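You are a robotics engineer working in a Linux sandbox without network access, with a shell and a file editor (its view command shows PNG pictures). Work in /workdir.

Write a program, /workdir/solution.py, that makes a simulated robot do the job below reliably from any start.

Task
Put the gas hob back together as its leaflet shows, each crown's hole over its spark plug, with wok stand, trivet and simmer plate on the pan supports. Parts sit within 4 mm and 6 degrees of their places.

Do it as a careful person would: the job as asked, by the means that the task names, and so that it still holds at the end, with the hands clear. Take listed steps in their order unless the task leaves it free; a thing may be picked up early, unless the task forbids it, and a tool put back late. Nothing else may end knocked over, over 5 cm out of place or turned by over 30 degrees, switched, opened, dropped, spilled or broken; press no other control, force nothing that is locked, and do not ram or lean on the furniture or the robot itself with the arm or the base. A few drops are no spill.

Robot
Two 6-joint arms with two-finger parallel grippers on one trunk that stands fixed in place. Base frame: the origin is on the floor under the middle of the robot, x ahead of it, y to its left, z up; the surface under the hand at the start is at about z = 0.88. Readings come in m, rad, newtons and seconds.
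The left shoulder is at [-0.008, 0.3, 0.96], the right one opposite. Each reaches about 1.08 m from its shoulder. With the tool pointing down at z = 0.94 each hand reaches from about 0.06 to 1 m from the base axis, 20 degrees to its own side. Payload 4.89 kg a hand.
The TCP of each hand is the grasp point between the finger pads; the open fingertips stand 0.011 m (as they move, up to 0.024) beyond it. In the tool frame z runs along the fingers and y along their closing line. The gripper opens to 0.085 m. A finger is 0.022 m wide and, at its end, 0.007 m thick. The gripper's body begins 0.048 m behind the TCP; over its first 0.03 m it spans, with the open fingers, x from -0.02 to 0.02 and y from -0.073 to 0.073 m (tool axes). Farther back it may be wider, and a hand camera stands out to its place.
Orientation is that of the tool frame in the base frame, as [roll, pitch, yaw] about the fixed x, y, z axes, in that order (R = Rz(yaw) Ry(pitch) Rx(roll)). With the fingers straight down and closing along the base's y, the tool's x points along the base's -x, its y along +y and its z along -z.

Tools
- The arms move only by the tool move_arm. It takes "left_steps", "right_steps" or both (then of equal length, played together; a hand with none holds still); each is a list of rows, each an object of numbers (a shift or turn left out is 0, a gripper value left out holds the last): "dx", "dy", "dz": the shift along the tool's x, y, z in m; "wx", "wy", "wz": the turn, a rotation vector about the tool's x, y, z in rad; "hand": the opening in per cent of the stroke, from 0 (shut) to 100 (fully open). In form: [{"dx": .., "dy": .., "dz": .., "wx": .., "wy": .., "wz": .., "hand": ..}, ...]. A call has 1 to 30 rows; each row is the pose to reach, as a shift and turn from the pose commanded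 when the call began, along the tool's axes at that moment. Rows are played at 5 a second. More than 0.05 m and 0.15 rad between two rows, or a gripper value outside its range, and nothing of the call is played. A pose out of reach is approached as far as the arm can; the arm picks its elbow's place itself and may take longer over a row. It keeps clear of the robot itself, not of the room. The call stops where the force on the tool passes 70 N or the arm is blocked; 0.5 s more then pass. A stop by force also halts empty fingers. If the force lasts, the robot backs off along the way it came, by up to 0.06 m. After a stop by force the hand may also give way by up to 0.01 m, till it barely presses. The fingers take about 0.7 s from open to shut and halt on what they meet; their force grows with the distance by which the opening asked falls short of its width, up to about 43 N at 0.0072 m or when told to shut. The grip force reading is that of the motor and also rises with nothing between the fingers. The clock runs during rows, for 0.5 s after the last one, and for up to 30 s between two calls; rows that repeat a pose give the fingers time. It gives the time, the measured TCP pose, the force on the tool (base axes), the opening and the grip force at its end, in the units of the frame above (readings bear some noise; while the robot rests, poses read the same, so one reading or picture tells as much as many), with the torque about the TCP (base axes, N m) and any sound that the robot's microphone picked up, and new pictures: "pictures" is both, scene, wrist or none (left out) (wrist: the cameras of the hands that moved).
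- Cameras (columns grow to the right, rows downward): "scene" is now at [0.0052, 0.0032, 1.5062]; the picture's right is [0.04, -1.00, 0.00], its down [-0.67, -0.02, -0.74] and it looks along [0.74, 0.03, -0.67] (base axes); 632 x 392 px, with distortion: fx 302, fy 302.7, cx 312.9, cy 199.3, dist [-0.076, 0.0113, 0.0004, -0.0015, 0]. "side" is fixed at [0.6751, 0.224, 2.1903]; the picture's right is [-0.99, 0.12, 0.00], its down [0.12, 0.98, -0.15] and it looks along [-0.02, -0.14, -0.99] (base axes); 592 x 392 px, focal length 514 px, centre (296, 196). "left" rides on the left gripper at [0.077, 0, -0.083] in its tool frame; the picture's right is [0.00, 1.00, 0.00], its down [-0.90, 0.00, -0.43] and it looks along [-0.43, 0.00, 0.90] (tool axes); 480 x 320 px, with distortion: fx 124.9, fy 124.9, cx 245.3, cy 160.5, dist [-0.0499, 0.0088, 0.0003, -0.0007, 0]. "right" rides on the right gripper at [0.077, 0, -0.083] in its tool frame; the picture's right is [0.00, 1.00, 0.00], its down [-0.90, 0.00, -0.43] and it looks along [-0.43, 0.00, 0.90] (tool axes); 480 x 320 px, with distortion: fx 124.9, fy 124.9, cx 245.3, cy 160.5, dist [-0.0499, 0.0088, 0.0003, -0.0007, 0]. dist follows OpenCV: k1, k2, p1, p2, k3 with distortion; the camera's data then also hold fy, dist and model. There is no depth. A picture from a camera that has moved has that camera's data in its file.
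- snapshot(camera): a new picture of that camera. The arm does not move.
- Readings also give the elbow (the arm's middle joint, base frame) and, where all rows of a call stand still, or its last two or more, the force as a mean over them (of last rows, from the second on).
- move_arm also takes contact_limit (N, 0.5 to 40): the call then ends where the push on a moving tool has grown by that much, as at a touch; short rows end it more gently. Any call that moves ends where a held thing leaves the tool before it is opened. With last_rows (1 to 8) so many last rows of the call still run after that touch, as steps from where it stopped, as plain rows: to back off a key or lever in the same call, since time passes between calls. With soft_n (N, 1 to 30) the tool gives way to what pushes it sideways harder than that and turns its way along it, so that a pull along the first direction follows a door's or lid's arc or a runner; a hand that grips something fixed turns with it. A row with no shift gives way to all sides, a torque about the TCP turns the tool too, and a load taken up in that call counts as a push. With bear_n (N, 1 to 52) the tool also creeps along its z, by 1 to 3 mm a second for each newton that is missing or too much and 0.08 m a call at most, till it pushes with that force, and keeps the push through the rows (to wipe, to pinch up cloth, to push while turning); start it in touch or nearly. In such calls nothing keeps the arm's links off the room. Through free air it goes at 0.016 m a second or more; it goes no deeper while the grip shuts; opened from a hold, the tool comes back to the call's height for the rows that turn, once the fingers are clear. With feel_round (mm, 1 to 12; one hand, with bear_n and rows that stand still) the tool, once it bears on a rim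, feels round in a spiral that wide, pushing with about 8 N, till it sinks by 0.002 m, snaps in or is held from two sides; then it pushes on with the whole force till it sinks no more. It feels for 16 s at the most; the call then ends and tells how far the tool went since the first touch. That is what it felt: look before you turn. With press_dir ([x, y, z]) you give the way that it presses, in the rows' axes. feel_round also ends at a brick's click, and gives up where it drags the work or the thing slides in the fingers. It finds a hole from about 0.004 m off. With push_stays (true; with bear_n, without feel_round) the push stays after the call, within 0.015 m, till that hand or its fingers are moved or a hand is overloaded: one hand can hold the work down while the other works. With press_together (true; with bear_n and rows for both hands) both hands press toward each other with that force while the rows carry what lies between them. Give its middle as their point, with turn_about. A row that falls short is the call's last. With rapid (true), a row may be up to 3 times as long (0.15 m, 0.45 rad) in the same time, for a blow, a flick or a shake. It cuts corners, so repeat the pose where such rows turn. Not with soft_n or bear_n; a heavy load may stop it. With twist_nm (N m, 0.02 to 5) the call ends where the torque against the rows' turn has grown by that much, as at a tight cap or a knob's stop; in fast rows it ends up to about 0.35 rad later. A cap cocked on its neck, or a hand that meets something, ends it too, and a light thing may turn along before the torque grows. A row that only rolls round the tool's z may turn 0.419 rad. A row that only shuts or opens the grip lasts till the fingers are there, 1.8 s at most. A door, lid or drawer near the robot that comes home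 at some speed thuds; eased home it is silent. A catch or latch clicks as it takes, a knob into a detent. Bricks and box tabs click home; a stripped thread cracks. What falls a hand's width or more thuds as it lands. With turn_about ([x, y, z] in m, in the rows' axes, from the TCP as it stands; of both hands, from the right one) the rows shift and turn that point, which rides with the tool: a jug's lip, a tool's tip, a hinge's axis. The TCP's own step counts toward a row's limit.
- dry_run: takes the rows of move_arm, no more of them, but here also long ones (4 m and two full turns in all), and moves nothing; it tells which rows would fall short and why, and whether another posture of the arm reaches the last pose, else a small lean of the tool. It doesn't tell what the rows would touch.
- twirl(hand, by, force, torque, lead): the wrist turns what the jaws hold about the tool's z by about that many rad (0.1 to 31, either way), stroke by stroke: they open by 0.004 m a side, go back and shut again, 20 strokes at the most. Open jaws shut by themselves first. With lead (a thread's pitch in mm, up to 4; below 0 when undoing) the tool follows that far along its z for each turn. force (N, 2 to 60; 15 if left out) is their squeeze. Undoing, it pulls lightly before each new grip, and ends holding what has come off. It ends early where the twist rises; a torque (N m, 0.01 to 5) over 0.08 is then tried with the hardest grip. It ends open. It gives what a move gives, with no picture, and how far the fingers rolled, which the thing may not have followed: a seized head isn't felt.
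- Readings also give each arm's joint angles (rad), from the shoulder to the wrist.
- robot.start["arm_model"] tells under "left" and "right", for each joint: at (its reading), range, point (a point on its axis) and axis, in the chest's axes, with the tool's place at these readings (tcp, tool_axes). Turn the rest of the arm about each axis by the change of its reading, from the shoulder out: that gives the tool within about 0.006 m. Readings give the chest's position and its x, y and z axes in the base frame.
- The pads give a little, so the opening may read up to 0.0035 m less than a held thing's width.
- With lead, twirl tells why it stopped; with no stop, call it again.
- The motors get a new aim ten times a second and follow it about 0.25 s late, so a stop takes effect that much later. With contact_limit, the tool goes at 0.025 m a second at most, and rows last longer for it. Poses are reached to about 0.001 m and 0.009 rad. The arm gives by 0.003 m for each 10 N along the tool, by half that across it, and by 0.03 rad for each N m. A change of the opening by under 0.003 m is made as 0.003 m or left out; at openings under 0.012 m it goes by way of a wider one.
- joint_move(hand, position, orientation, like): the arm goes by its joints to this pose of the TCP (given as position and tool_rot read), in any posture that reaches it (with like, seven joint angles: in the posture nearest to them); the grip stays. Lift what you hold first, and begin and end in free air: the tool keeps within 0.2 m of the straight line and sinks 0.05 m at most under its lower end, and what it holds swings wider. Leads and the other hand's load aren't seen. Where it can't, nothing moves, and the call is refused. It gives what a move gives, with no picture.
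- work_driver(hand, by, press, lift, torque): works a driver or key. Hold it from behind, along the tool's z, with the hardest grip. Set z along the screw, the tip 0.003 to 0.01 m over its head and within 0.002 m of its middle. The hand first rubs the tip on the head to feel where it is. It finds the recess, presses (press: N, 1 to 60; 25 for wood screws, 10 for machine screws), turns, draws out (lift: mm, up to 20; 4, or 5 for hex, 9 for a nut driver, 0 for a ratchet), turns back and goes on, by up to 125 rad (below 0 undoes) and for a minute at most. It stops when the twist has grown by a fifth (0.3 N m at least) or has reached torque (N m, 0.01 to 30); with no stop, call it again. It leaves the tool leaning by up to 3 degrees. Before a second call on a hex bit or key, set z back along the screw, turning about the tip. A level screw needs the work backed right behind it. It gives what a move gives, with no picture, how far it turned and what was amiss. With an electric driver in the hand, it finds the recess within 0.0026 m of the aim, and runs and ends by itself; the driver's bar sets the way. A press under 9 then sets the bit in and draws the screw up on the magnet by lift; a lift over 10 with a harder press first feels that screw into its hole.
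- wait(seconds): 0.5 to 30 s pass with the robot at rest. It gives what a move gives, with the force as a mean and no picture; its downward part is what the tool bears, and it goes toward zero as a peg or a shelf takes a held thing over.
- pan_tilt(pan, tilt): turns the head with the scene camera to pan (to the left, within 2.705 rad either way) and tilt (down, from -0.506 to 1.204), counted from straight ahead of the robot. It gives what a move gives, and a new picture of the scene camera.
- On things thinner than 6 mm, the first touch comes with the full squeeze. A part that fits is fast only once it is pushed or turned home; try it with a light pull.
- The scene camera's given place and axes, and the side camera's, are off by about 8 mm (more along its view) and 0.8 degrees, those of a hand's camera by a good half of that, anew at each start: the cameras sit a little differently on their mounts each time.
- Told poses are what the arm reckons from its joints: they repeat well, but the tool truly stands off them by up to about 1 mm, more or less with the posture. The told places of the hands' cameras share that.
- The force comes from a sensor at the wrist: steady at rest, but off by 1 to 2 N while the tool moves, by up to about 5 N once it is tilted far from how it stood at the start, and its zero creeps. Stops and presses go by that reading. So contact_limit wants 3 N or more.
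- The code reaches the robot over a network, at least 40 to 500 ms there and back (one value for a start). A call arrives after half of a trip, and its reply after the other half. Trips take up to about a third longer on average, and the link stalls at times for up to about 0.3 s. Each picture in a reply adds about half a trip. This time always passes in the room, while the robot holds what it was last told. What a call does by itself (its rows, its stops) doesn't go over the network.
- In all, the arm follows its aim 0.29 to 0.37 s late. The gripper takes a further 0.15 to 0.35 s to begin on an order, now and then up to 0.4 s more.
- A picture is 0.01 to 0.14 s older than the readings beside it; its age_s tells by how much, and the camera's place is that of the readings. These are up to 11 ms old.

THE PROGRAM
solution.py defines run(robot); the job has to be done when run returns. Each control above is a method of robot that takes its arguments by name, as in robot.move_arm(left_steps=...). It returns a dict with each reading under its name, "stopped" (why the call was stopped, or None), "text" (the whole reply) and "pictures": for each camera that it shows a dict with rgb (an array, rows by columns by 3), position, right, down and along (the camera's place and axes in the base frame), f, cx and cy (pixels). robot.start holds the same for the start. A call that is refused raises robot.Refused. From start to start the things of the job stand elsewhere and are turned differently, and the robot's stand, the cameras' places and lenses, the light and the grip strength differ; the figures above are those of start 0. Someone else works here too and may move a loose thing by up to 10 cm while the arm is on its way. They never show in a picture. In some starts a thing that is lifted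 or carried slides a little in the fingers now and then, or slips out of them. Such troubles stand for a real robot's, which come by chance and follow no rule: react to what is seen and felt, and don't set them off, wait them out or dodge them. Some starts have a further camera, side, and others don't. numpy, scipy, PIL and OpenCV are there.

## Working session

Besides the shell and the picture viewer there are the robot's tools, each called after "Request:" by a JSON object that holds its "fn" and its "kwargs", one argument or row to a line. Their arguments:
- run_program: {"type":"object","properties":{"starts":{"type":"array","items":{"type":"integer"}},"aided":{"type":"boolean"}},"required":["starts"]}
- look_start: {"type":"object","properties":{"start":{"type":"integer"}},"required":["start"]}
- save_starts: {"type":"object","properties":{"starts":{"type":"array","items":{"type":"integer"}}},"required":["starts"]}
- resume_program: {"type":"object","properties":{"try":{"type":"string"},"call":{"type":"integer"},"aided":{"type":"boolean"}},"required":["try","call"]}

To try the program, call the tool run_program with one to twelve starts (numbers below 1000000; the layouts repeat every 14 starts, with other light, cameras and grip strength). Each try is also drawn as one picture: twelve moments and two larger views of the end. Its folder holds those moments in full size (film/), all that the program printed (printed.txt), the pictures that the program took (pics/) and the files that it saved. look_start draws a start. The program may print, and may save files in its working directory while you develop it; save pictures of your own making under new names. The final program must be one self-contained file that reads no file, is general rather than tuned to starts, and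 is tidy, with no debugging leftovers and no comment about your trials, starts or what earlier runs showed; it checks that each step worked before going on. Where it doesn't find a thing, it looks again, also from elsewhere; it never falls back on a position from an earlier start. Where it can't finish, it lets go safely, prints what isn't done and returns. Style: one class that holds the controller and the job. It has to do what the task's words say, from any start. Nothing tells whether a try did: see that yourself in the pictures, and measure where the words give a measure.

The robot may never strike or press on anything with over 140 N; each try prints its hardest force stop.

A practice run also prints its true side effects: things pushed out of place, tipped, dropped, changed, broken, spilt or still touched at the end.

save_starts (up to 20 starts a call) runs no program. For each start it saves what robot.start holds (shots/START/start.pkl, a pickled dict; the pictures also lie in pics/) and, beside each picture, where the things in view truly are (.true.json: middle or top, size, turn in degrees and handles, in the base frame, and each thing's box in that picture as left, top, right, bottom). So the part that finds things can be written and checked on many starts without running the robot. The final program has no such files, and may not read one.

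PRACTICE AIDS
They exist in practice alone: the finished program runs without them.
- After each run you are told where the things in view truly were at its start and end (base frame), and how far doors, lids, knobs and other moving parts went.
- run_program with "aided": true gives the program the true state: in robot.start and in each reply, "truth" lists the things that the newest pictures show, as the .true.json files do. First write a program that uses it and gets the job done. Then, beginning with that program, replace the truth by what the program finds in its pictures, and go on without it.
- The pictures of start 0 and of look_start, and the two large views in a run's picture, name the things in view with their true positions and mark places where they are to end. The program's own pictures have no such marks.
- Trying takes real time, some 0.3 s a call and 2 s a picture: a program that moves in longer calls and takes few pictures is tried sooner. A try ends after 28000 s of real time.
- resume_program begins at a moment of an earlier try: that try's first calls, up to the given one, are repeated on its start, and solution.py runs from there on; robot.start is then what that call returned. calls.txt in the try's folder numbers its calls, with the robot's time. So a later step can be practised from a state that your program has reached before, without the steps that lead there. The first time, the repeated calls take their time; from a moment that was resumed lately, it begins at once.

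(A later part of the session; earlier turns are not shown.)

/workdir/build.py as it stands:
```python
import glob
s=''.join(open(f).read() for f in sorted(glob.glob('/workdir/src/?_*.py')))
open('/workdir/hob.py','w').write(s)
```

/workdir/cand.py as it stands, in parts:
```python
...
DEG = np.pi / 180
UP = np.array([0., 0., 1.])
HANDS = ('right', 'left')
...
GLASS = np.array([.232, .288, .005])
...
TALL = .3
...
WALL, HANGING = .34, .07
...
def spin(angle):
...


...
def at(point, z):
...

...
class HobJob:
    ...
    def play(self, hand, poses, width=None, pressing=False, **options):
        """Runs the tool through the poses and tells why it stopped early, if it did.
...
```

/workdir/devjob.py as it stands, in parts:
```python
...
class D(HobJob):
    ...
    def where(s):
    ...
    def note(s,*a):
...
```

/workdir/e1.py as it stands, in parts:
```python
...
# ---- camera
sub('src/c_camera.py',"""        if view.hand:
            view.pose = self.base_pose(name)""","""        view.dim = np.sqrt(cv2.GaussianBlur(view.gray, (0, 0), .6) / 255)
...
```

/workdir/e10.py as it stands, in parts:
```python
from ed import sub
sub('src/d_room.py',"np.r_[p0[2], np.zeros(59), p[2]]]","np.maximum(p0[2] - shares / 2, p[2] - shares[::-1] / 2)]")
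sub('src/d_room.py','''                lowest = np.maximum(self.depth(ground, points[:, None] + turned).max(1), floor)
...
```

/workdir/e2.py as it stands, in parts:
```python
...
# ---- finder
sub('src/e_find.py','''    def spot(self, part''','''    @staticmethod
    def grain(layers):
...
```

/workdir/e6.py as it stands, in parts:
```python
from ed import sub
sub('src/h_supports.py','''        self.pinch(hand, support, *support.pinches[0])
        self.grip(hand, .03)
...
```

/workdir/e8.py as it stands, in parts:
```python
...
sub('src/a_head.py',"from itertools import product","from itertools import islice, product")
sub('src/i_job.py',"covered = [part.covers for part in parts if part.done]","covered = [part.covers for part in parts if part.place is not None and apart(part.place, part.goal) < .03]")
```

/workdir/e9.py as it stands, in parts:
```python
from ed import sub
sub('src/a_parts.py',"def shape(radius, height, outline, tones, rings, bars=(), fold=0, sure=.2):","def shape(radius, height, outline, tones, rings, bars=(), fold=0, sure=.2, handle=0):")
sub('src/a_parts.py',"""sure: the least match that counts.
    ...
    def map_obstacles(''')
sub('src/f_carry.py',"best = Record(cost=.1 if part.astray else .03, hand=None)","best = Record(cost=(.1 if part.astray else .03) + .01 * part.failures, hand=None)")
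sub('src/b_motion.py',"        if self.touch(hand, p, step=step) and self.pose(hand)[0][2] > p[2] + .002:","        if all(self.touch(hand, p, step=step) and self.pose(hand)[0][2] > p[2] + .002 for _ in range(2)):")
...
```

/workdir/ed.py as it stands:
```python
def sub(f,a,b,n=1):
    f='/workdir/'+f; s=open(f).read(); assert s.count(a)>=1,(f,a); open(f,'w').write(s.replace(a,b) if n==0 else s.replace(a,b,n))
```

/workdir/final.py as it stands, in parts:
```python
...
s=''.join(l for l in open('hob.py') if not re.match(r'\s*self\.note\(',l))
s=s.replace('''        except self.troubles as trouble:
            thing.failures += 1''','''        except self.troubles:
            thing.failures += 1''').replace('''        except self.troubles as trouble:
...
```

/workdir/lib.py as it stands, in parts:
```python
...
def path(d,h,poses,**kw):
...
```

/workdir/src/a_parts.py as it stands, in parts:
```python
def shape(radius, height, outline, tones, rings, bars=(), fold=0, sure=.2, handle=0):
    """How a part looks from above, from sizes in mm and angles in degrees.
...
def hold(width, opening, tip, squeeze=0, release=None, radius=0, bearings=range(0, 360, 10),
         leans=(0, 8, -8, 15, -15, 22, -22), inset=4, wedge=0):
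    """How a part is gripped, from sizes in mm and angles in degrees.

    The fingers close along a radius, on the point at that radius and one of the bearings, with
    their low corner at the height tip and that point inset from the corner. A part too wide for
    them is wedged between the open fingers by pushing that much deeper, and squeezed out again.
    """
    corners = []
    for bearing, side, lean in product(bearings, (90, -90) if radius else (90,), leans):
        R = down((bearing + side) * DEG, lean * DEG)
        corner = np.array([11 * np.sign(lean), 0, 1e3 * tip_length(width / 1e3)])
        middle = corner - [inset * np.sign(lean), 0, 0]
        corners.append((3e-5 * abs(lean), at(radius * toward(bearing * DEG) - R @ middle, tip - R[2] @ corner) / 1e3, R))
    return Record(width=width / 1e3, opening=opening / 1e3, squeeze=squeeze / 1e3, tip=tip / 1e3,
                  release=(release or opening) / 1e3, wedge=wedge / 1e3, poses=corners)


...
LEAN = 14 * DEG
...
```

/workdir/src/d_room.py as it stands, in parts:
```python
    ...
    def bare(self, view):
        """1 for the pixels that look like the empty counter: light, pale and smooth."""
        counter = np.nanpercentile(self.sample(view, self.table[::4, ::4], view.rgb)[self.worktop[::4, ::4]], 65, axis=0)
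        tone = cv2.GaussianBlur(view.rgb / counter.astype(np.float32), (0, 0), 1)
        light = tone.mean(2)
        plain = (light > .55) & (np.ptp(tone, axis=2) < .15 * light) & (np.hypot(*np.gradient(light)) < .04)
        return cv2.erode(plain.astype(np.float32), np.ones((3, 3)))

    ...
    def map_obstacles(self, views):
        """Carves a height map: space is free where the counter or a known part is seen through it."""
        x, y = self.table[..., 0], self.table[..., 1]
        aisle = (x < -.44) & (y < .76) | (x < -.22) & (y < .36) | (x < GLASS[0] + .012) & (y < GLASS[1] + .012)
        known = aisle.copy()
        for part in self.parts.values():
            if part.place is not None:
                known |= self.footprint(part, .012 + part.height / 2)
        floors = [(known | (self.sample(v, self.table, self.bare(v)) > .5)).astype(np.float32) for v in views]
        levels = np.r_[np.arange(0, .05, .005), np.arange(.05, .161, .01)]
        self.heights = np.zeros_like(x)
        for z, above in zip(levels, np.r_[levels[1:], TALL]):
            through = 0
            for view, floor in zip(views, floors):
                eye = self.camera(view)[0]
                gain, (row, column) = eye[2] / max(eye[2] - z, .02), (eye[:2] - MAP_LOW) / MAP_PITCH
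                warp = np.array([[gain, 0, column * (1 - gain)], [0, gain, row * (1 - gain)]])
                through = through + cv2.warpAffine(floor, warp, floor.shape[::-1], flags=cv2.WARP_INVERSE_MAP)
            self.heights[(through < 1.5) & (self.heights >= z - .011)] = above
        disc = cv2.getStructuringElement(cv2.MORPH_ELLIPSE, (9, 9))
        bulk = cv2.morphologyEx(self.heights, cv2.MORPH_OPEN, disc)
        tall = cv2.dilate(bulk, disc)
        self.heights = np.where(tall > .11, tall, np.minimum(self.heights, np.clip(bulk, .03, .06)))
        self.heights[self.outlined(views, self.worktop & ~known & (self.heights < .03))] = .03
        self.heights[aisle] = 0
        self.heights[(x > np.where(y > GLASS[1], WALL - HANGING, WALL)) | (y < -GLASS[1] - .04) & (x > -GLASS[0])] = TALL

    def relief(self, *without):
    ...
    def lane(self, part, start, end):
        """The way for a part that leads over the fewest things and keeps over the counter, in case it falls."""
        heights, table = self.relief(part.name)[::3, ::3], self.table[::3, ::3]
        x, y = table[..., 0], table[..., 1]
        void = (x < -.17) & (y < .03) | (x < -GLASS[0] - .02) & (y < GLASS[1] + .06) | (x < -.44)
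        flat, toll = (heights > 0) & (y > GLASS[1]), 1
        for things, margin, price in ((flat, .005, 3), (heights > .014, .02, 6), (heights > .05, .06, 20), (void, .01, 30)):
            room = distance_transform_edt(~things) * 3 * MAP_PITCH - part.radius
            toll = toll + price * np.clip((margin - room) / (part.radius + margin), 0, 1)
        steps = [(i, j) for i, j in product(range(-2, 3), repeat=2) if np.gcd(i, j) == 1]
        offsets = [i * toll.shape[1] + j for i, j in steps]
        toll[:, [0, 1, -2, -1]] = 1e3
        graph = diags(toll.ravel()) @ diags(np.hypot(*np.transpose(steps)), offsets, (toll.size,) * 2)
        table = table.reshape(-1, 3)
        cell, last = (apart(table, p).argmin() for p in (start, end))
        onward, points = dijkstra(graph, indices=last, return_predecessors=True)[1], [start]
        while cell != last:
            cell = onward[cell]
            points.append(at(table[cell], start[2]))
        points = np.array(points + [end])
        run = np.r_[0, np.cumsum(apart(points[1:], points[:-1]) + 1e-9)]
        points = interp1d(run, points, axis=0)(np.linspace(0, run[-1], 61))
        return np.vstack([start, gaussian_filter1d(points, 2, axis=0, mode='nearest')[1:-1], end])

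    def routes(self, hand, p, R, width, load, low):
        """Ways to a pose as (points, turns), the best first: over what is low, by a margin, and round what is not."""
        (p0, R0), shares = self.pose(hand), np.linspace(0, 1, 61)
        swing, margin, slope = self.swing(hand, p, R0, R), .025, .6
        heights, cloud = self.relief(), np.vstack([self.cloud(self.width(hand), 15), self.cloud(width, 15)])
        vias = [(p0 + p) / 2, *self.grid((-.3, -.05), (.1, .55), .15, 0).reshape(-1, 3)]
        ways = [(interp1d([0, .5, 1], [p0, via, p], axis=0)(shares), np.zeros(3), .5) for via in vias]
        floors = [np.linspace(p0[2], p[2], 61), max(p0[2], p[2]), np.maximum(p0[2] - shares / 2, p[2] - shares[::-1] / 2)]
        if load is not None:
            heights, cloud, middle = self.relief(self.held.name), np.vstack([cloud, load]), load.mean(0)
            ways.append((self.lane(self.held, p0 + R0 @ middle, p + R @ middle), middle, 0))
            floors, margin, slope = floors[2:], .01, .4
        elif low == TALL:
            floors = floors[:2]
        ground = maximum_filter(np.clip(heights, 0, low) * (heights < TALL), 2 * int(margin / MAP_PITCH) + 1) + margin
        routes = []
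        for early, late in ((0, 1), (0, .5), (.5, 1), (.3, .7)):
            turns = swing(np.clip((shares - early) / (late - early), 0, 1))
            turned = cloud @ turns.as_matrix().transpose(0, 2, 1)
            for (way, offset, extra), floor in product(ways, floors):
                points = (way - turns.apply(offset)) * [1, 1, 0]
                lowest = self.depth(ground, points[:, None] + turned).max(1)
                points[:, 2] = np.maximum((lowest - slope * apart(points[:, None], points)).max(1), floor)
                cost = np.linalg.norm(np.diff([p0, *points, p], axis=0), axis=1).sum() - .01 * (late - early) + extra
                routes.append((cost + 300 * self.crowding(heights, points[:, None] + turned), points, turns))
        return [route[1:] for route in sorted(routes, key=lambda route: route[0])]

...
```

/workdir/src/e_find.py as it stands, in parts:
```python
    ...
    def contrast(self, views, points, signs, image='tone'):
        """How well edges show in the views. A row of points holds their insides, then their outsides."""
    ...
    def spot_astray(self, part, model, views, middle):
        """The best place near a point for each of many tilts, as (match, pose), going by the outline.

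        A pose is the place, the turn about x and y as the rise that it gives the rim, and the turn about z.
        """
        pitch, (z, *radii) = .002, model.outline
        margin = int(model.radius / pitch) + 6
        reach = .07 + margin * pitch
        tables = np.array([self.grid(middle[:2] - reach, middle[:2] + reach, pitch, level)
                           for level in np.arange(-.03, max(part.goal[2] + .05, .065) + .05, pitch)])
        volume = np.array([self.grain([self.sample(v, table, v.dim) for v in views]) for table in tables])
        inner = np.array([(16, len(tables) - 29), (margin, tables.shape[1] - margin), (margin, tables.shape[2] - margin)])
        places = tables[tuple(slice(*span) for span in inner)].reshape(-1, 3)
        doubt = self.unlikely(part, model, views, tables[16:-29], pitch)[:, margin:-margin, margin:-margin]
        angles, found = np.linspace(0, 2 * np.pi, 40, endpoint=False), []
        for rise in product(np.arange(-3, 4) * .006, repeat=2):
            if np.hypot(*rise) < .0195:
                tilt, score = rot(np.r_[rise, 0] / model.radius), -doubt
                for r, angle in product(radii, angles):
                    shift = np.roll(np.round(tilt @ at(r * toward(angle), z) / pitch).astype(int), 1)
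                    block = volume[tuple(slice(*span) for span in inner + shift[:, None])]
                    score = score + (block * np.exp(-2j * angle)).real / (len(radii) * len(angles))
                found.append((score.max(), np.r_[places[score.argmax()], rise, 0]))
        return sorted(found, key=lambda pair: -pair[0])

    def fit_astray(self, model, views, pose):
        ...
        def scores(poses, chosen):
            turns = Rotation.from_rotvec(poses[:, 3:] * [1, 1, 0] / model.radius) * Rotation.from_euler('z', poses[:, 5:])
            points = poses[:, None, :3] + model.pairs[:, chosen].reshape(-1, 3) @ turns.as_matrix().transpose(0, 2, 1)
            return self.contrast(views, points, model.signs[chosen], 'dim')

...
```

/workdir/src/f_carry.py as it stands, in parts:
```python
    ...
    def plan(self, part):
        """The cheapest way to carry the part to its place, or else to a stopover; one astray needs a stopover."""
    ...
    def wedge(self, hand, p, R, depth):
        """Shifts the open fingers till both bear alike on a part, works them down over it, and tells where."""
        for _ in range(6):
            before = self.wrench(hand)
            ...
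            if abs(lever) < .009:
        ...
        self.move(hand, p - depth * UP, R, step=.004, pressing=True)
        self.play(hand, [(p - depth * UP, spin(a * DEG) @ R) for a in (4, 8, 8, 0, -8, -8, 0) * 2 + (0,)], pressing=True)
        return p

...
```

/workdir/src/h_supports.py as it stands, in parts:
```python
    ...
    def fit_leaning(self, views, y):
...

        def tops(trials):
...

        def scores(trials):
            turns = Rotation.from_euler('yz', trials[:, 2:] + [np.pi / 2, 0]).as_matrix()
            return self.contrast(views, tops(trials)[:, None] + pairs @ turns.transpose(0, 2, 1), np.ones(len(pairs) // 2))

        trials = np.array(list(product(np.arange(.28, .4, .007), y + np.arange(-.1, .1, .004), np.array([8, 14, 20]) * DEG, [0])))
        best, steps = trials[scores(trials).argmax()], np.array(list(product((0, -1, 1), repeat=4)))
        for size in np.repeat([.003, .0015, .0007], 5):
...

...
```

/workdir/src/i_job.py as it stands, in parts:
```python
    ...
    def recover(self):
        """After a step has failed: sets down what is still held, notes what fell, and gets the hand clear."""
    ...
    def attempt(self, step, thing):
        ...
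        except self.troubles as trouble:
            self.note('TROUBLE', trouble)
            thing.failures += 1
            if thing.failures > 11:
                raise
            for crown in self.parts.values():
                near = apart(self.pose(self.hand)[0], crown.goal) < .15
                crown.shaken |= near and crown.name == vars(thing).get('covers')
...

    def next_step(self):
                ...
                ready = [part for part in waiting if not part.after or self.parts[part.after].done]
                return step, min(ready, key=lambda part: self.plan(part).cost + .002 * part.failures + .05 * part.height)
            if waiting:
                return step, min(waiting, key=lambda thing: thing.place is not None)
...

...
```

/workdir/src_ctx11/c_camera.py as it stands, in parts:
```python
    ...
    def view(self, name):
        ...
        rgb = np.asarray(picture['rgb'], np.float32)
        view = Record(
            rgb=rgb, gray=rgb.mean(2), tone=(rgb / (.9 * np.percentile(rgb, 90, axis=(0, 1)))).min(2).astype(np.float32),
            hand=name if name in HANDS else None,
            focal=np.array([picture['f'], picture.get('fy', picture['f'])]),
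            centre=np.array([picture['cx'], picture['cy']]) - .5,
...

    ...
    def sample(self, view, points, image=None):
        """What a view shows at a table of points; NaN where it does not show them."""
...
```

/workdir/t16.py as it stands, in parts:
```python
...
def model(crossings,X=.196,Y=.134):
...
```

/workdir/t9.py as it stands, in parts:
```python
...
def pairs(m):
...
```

```bash
cd /workdir && cp -r src src_ctx12 && cat > /tmp/w.py <<'EOF'
import sys; sys.path.insert(0,'/workdir')
from ed import sub
sub('src/a_parts.py',"""    corners = []
    for bearing""","""    poses = []
    for bearing""")
sub('src/a_parts.py',"""        corners.append((3e-5 * abs(lean), at(radius""","""        poses.append((3e-5 * abs(lean), at(radius""")
sub('src/a_parts.py',"poses=corners)","poses=poses)")
sub('src/c_camera.py',"""        view = Record(
            rgb=rgb, gray=rgb.mean(2), tone=(rgb / (.9 * np.percentile(rgb, 90, axis=(0, 1)))).min(2).astype(np.float32),
            hand=name if name in HANDS else None,
""","""        white = .9 * np.percentile(rgb, 90, axis=(0, 1))
        view = Record(
            rgb=rgb, gray=rgb.mean(2), tone=(rgb / white).min(2).astype(np.float32),
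            hand=name if name in HANDS else None,
""")
sub('src/d_room.py',"""        counter = np.nanpercentile(self.sample(view, self.table[::4, ::4], view.rgb)[self.worktop[::4, ::4]], 65, axis=0)
""","""        colours = self.sample(view, self.table[::4, ::4], view.rgb)[self.worktop[::4, ::4]]
        counter = np.nanpercentile(colours, 65, axis=0)
""")
sub('src/d_room.py',"""        self.heights[(x > np.where(y > GLASS[1], WALL - HANGING, WALL)) | (y < -GLASS[1] - .04) & (x > -GLASS[0])] = TALL
""","""        self.heights[x > np.where(y > GLASS[1], WALL - HANGING, WALL)] = TALL
        self.heights[(y < -GLASS[1] - .04) & (x > -GLASS[0])] = TALL
""")
sub('src/d_room.py',"""        flat, toll = (heights > 0) & (y > GLASS[1]), 1
        for things, margin, price in ((flat, .005, 3), (heights > .014, .02, 6), (heights > .05, .06, 20), (void, .01, 30)):
""","""        flat, raised, tall, toll = (heights > 0) & (y > GLASS[1]), heights > .014, heights > .05, 1
        for things, margin, price in ((flat, .005, 3), (raised, .02, 6), (tall, .06, 20), (void, .01, 30)):
""")
sub('src/d_room.py',"""        floors = [np.linspace(p0[2], p[2], 61), max(p0[2], p[2]), np.maximum(p0[2] - shares / 2, p[2] - shares[::-1] / 2)]
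""","""        floors = [np.linspace(p0[2], p[2], 61), max(p0[2], p[2]),
                  np.maximum(p0[2] - shares / 2, p[2] - shares[::-1] / 2)]
""")
sub('src/e_find.py',"""        inner = np.array([(16, len(tables) - 29), (margin, tables.shape[1] - margin), (margin, tables.shape[2] - margin)])
""","""        inner = np.array([(16, len(tables) - 29), *[(margin, size - margin) for size in tables.shape[1:3]]])
""")
sub('src/e_find.py',"""            turns = Rotation.from_rotvec(poses[:, 3:] * [1, 1, 0] / model.radius) * Rotation.from_euler('z', poses[:, 5:])
            points = poses[:, None, :3] + model.pairs[:, chosen].reshape(-1, 3) @ turns.as_matrix().transpose(0, 2, 1)
""","""            tilts = Rotation.from_rotvec(poses[:, 3:] * [1, 1, 0] / model.radius)
            turns = (tilts * Rotation.from_euler('z', poses[:, 5:])).as_matrix()
            points = poses[:, None, :3] + model.pairs[:, chosen].reshape(-1, 3) @ turns.transpose(0, 2, 1)
""")
sub('src/f_carry.py',"""        self.play(hand, [(p - depth * UP, spin(a * DEG) @ R) for a in (4, 8, 8, 0, -8, -8, 0) * 2 + (0,)], pressing=True)
""","""        twists = (4, 8, 8, 0, -8, -8, 0) * 2 + (0,)
        self.play(hand, [(p - depth * UP, spin(a * DEG) @ R) for a in twists], pressing=True)
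""")
sub('src/h_supports.py',"""            return self.contrast(views, tops(trials)[:, None] + pairs @ turns.transpose(0, 2, 1), np.ones(len(pairs) // 2))
""","""            points = tops(trials)[:, None] + pairs @ turns.transpose(0, 2, 1)
            return self.contrast(views, points, np.ones(len(pairs) // 2))
""")
sub('src/h_supports.py',"""        trials = np.array(list(product(np.arange(.28, .4, .007), y + np.arange(-.1, .1, .004), np.array([8, 14, 20]) * DEG, [0])))
""","""        spans = np.arange(.28, .4, .007), y + np.arange(-.1, .1, .004), LEAN + np.array([-6, 0, 6]) * DEG, [0]
        trials = np.array(list(product(*spans)))
""")
sub('src/i_job.py',"""                return step, min(ready, key=lambda part: self.plan(part).cost + .002 * part.failures + .05 * part.height)
""","""                costs = [self.plan(part).cost + .002 * part.failures + .05 * part.height for part in ready]
                return step, ready[np.argmin(costs)]
""")
EOF
python /tmp/w.py && python final.py cand.py && python -m pyflakes cand.py 2>&1 | head; grep -n "trouble" cand.py; sed -n '/^SUPPORTS = /,/def __init__/p' cand.py | tail -12
```

```text
1716 lines; longest 120 ; over 120: 0
python3.13: No module named pyflakes
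255:        self.troubles = (RuntimeError, robot.Refused)
1647:        except self.troubles:
1656:        except self.troubles:
1695:            with suppress(*self.troubles):
1698:        with suppress(*self.troubles):
1706:        except self.troubles as trouble:
1707:            print('Giving up:', trouble)
1708:            with suppress(*self.troubles):
                             handles=(0, -.015, -.03, -.045, -.07), probe=(CROSSBAR, .005, .0175),
                             crosses=(WOK + (.0017, .0058), MEDIUM + (0, .003)),
                             pinches=(((.048, .035, .039), 0), ((CROSSBAR, .005, .009), -90))),
    'right pan support': dict(goal=np.array([.024, -.1623, 0]), goal_angle=0., bears=('trivet', 'simmer plate'),
                              handles=(.024,), probe=(CROSSBAR, .075, .0175), crosses=(SMALL, LARGE),
                              pinches=(((CROSSBAR, .075, .009), -90), ((-.004, 0, .038), 0))),
}

class HobJob:
    """The controller and the job. A step that fails raises RuntimeError and is tried again."""

    def __init__(self, robot):
```

```bash
cd /workdir && tail -c 120 src/a_parts.py | cat -A | tail -4 && head -3 src/b_motion.py | cat -A && diff -r src_ctx12 src | grep -c '^[<>]'; ls runs | tail -3; cat solution.py | head -5
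```

```text
rosses=(SMALL, LARGE),$
                              pinches=(((CROSSBAR, .075, .009), -90), ((-.004, 0, .038), 0))),$
}$
$
class HobJob:$
    """The controller and the job. A step that fails raises RuntimeError and is tried again."""$
41
054_start217
054_start218
054_start219
import sys; sys.path.insert(0,'/workdir')
from capjob import run
```

```bash
cd /workdir && echo >> src/a_parts.py && cat > /tmp/w.py <<'EOF'
import sys; sys.path.insert(0,'/workdir')
from ed import sub
sub('src/i_job.py',"""            self.note('TROUBLE', trouble)
            thing.failures += 1
            if thing.failures > 11:
                raise
""","""            self.note('TROUBLE', trouble)
            thing.failures += 1
            if thing.failures > 11:
                raise
            print(f'Setback with the {thing.name} at {self.reply["time"]:.0f} s: {trouble}')
""")
sub('src/i_job.py',"""        except self.troubles as trouble:
            print('Giving up:', trouble)
            with suppress(*self.troubles):
                self.recover()
""","""        except Exception as trouble:
            print('Giving up:', trouble)
            with suppress(Exception):
                self.recover()
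""")
EOF
python /tmp/w.py && python final.py && sed -n '/def attempt/,/def next_step/p' solution.py && python - <<'EOF'
import ast,re
s=open('/workdir/solution.py').read()
t=ast.parse(s)
names=[n.name for n in ast.walk(t) if isinstance(n,ast.FunctionDef)]+[x.id for n in t.body if isinstance(n,ast.Assign) for y in n.targets for x in ast.walk(y) if isinstance(x,ast.Name)]+[a.asname or a.name for n in t.body if isinstance(n,(ast.Import,ast.ImportFrom)) for a in n.names]
print([n for n in names if len(re.findall(r'\b'+n+r'\b',s))<2])
EOF
cp solution.py final_055.py
```

```text
1718 lines; longest 120 ; over 120: 0
    def attempt(self, step, thing):
        """Runs a step on a part or a support, and makes ready for another go if it fails."""
        try:
            return step(thing)
        except self.troubles:
            thing.failures += 1
            if thing.failures > 11:
                raise
            print(f'Setback with the {thing.name} at {self.reply["time"]:.0f} s: {trouble}')
            for crown in self.parts.values():
                near = apart(self.pose(self.hand)[0], crown.goal) < .15
                crown.shaken |= near and crown.name == vars(thing).get('covers')
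        try:
            self.recover()
        except self.troubles:
            self.recover()

    def next_step(self):
['__init__']
```

```bash
cd /workdir && python - <<'EOF'
s=open('final.py').read()
a=s.index("s=s.replace('''        except self.troubles as trouble:\n            thing.failures"); b=s.index(".replace('''        except self.troubles as trouble:\n            self.recover()")
s=s[:a]+"s=s"+s[b:]
open('final.py','w').write(s)
EOF
python final.py && sed -n '/def attempt/,/def next_step/p' solution.py && cp solution.py final_055.py && python - <<'EOF'
# undefined-name check with symtable
import symtable,builtins
s=open('/workdir/solution.py').read(); top=symtable.symtable(s,'s','exec')
G={x.get_name() for x in top.get_symbols() if x.is_assigned() or x.is_imported() or x.is_namespace()}|set(dir(builtins))
def walk(t):
    for x in t.get_symbols():
        if x.is_global() and x.is_referenced() and x.get_name() not in G: print('undefined',t.get_name(),x.get_name())
        if t.get_type()=='function' and x.is_local() and not x.is_referenced() and not x.is_parameter() and x.get_name() not in '_' and not any(x.get_name() in [f.get_name() for f in c.get_symbols() if f.is_free()] for c in t.get_children()): print('unused',t.get_name(),x.get_name())
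    for c in t.get_children(): walk(c)
walk(top)
EOF
```

```text
1718 lines; longest 120 ; over 120: 0
    def attempt(self, step, thing):
        """Runs a step on a part or a support, and makes ready for another go if it fails."""
        try:
            return step(thing)
        except self.troubles as trouble:
            thing.failures += 1
            if thing.failures > 11:
                raise
            print(f'Setback with the {thing.name} at {self.reply["time"]:.0f} s: {trouble}')
            for crown in self.parts.values():
                near = apart(self.pose(self.hand)[0], crown.goal) < .15
                crown.shaken |= near and crown.name == vars(thing).get('covers')
        try:
            self.recover()
        except self.troubles:
            self.recover()

    def next_step(self):
unused shape z
unused shape sign
unused shape half
unused shape u
unused shape across
unused freest heights
unused freest cloud
unused rest_range under
unused genexpr table
unused spot_astray reach
unused spot_astray table
unused markings top
unused plan detour
unused rub_in p
unused rub_in R
unused let_go middle
unused drag top
unused swing_path side
unused next_step names
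```

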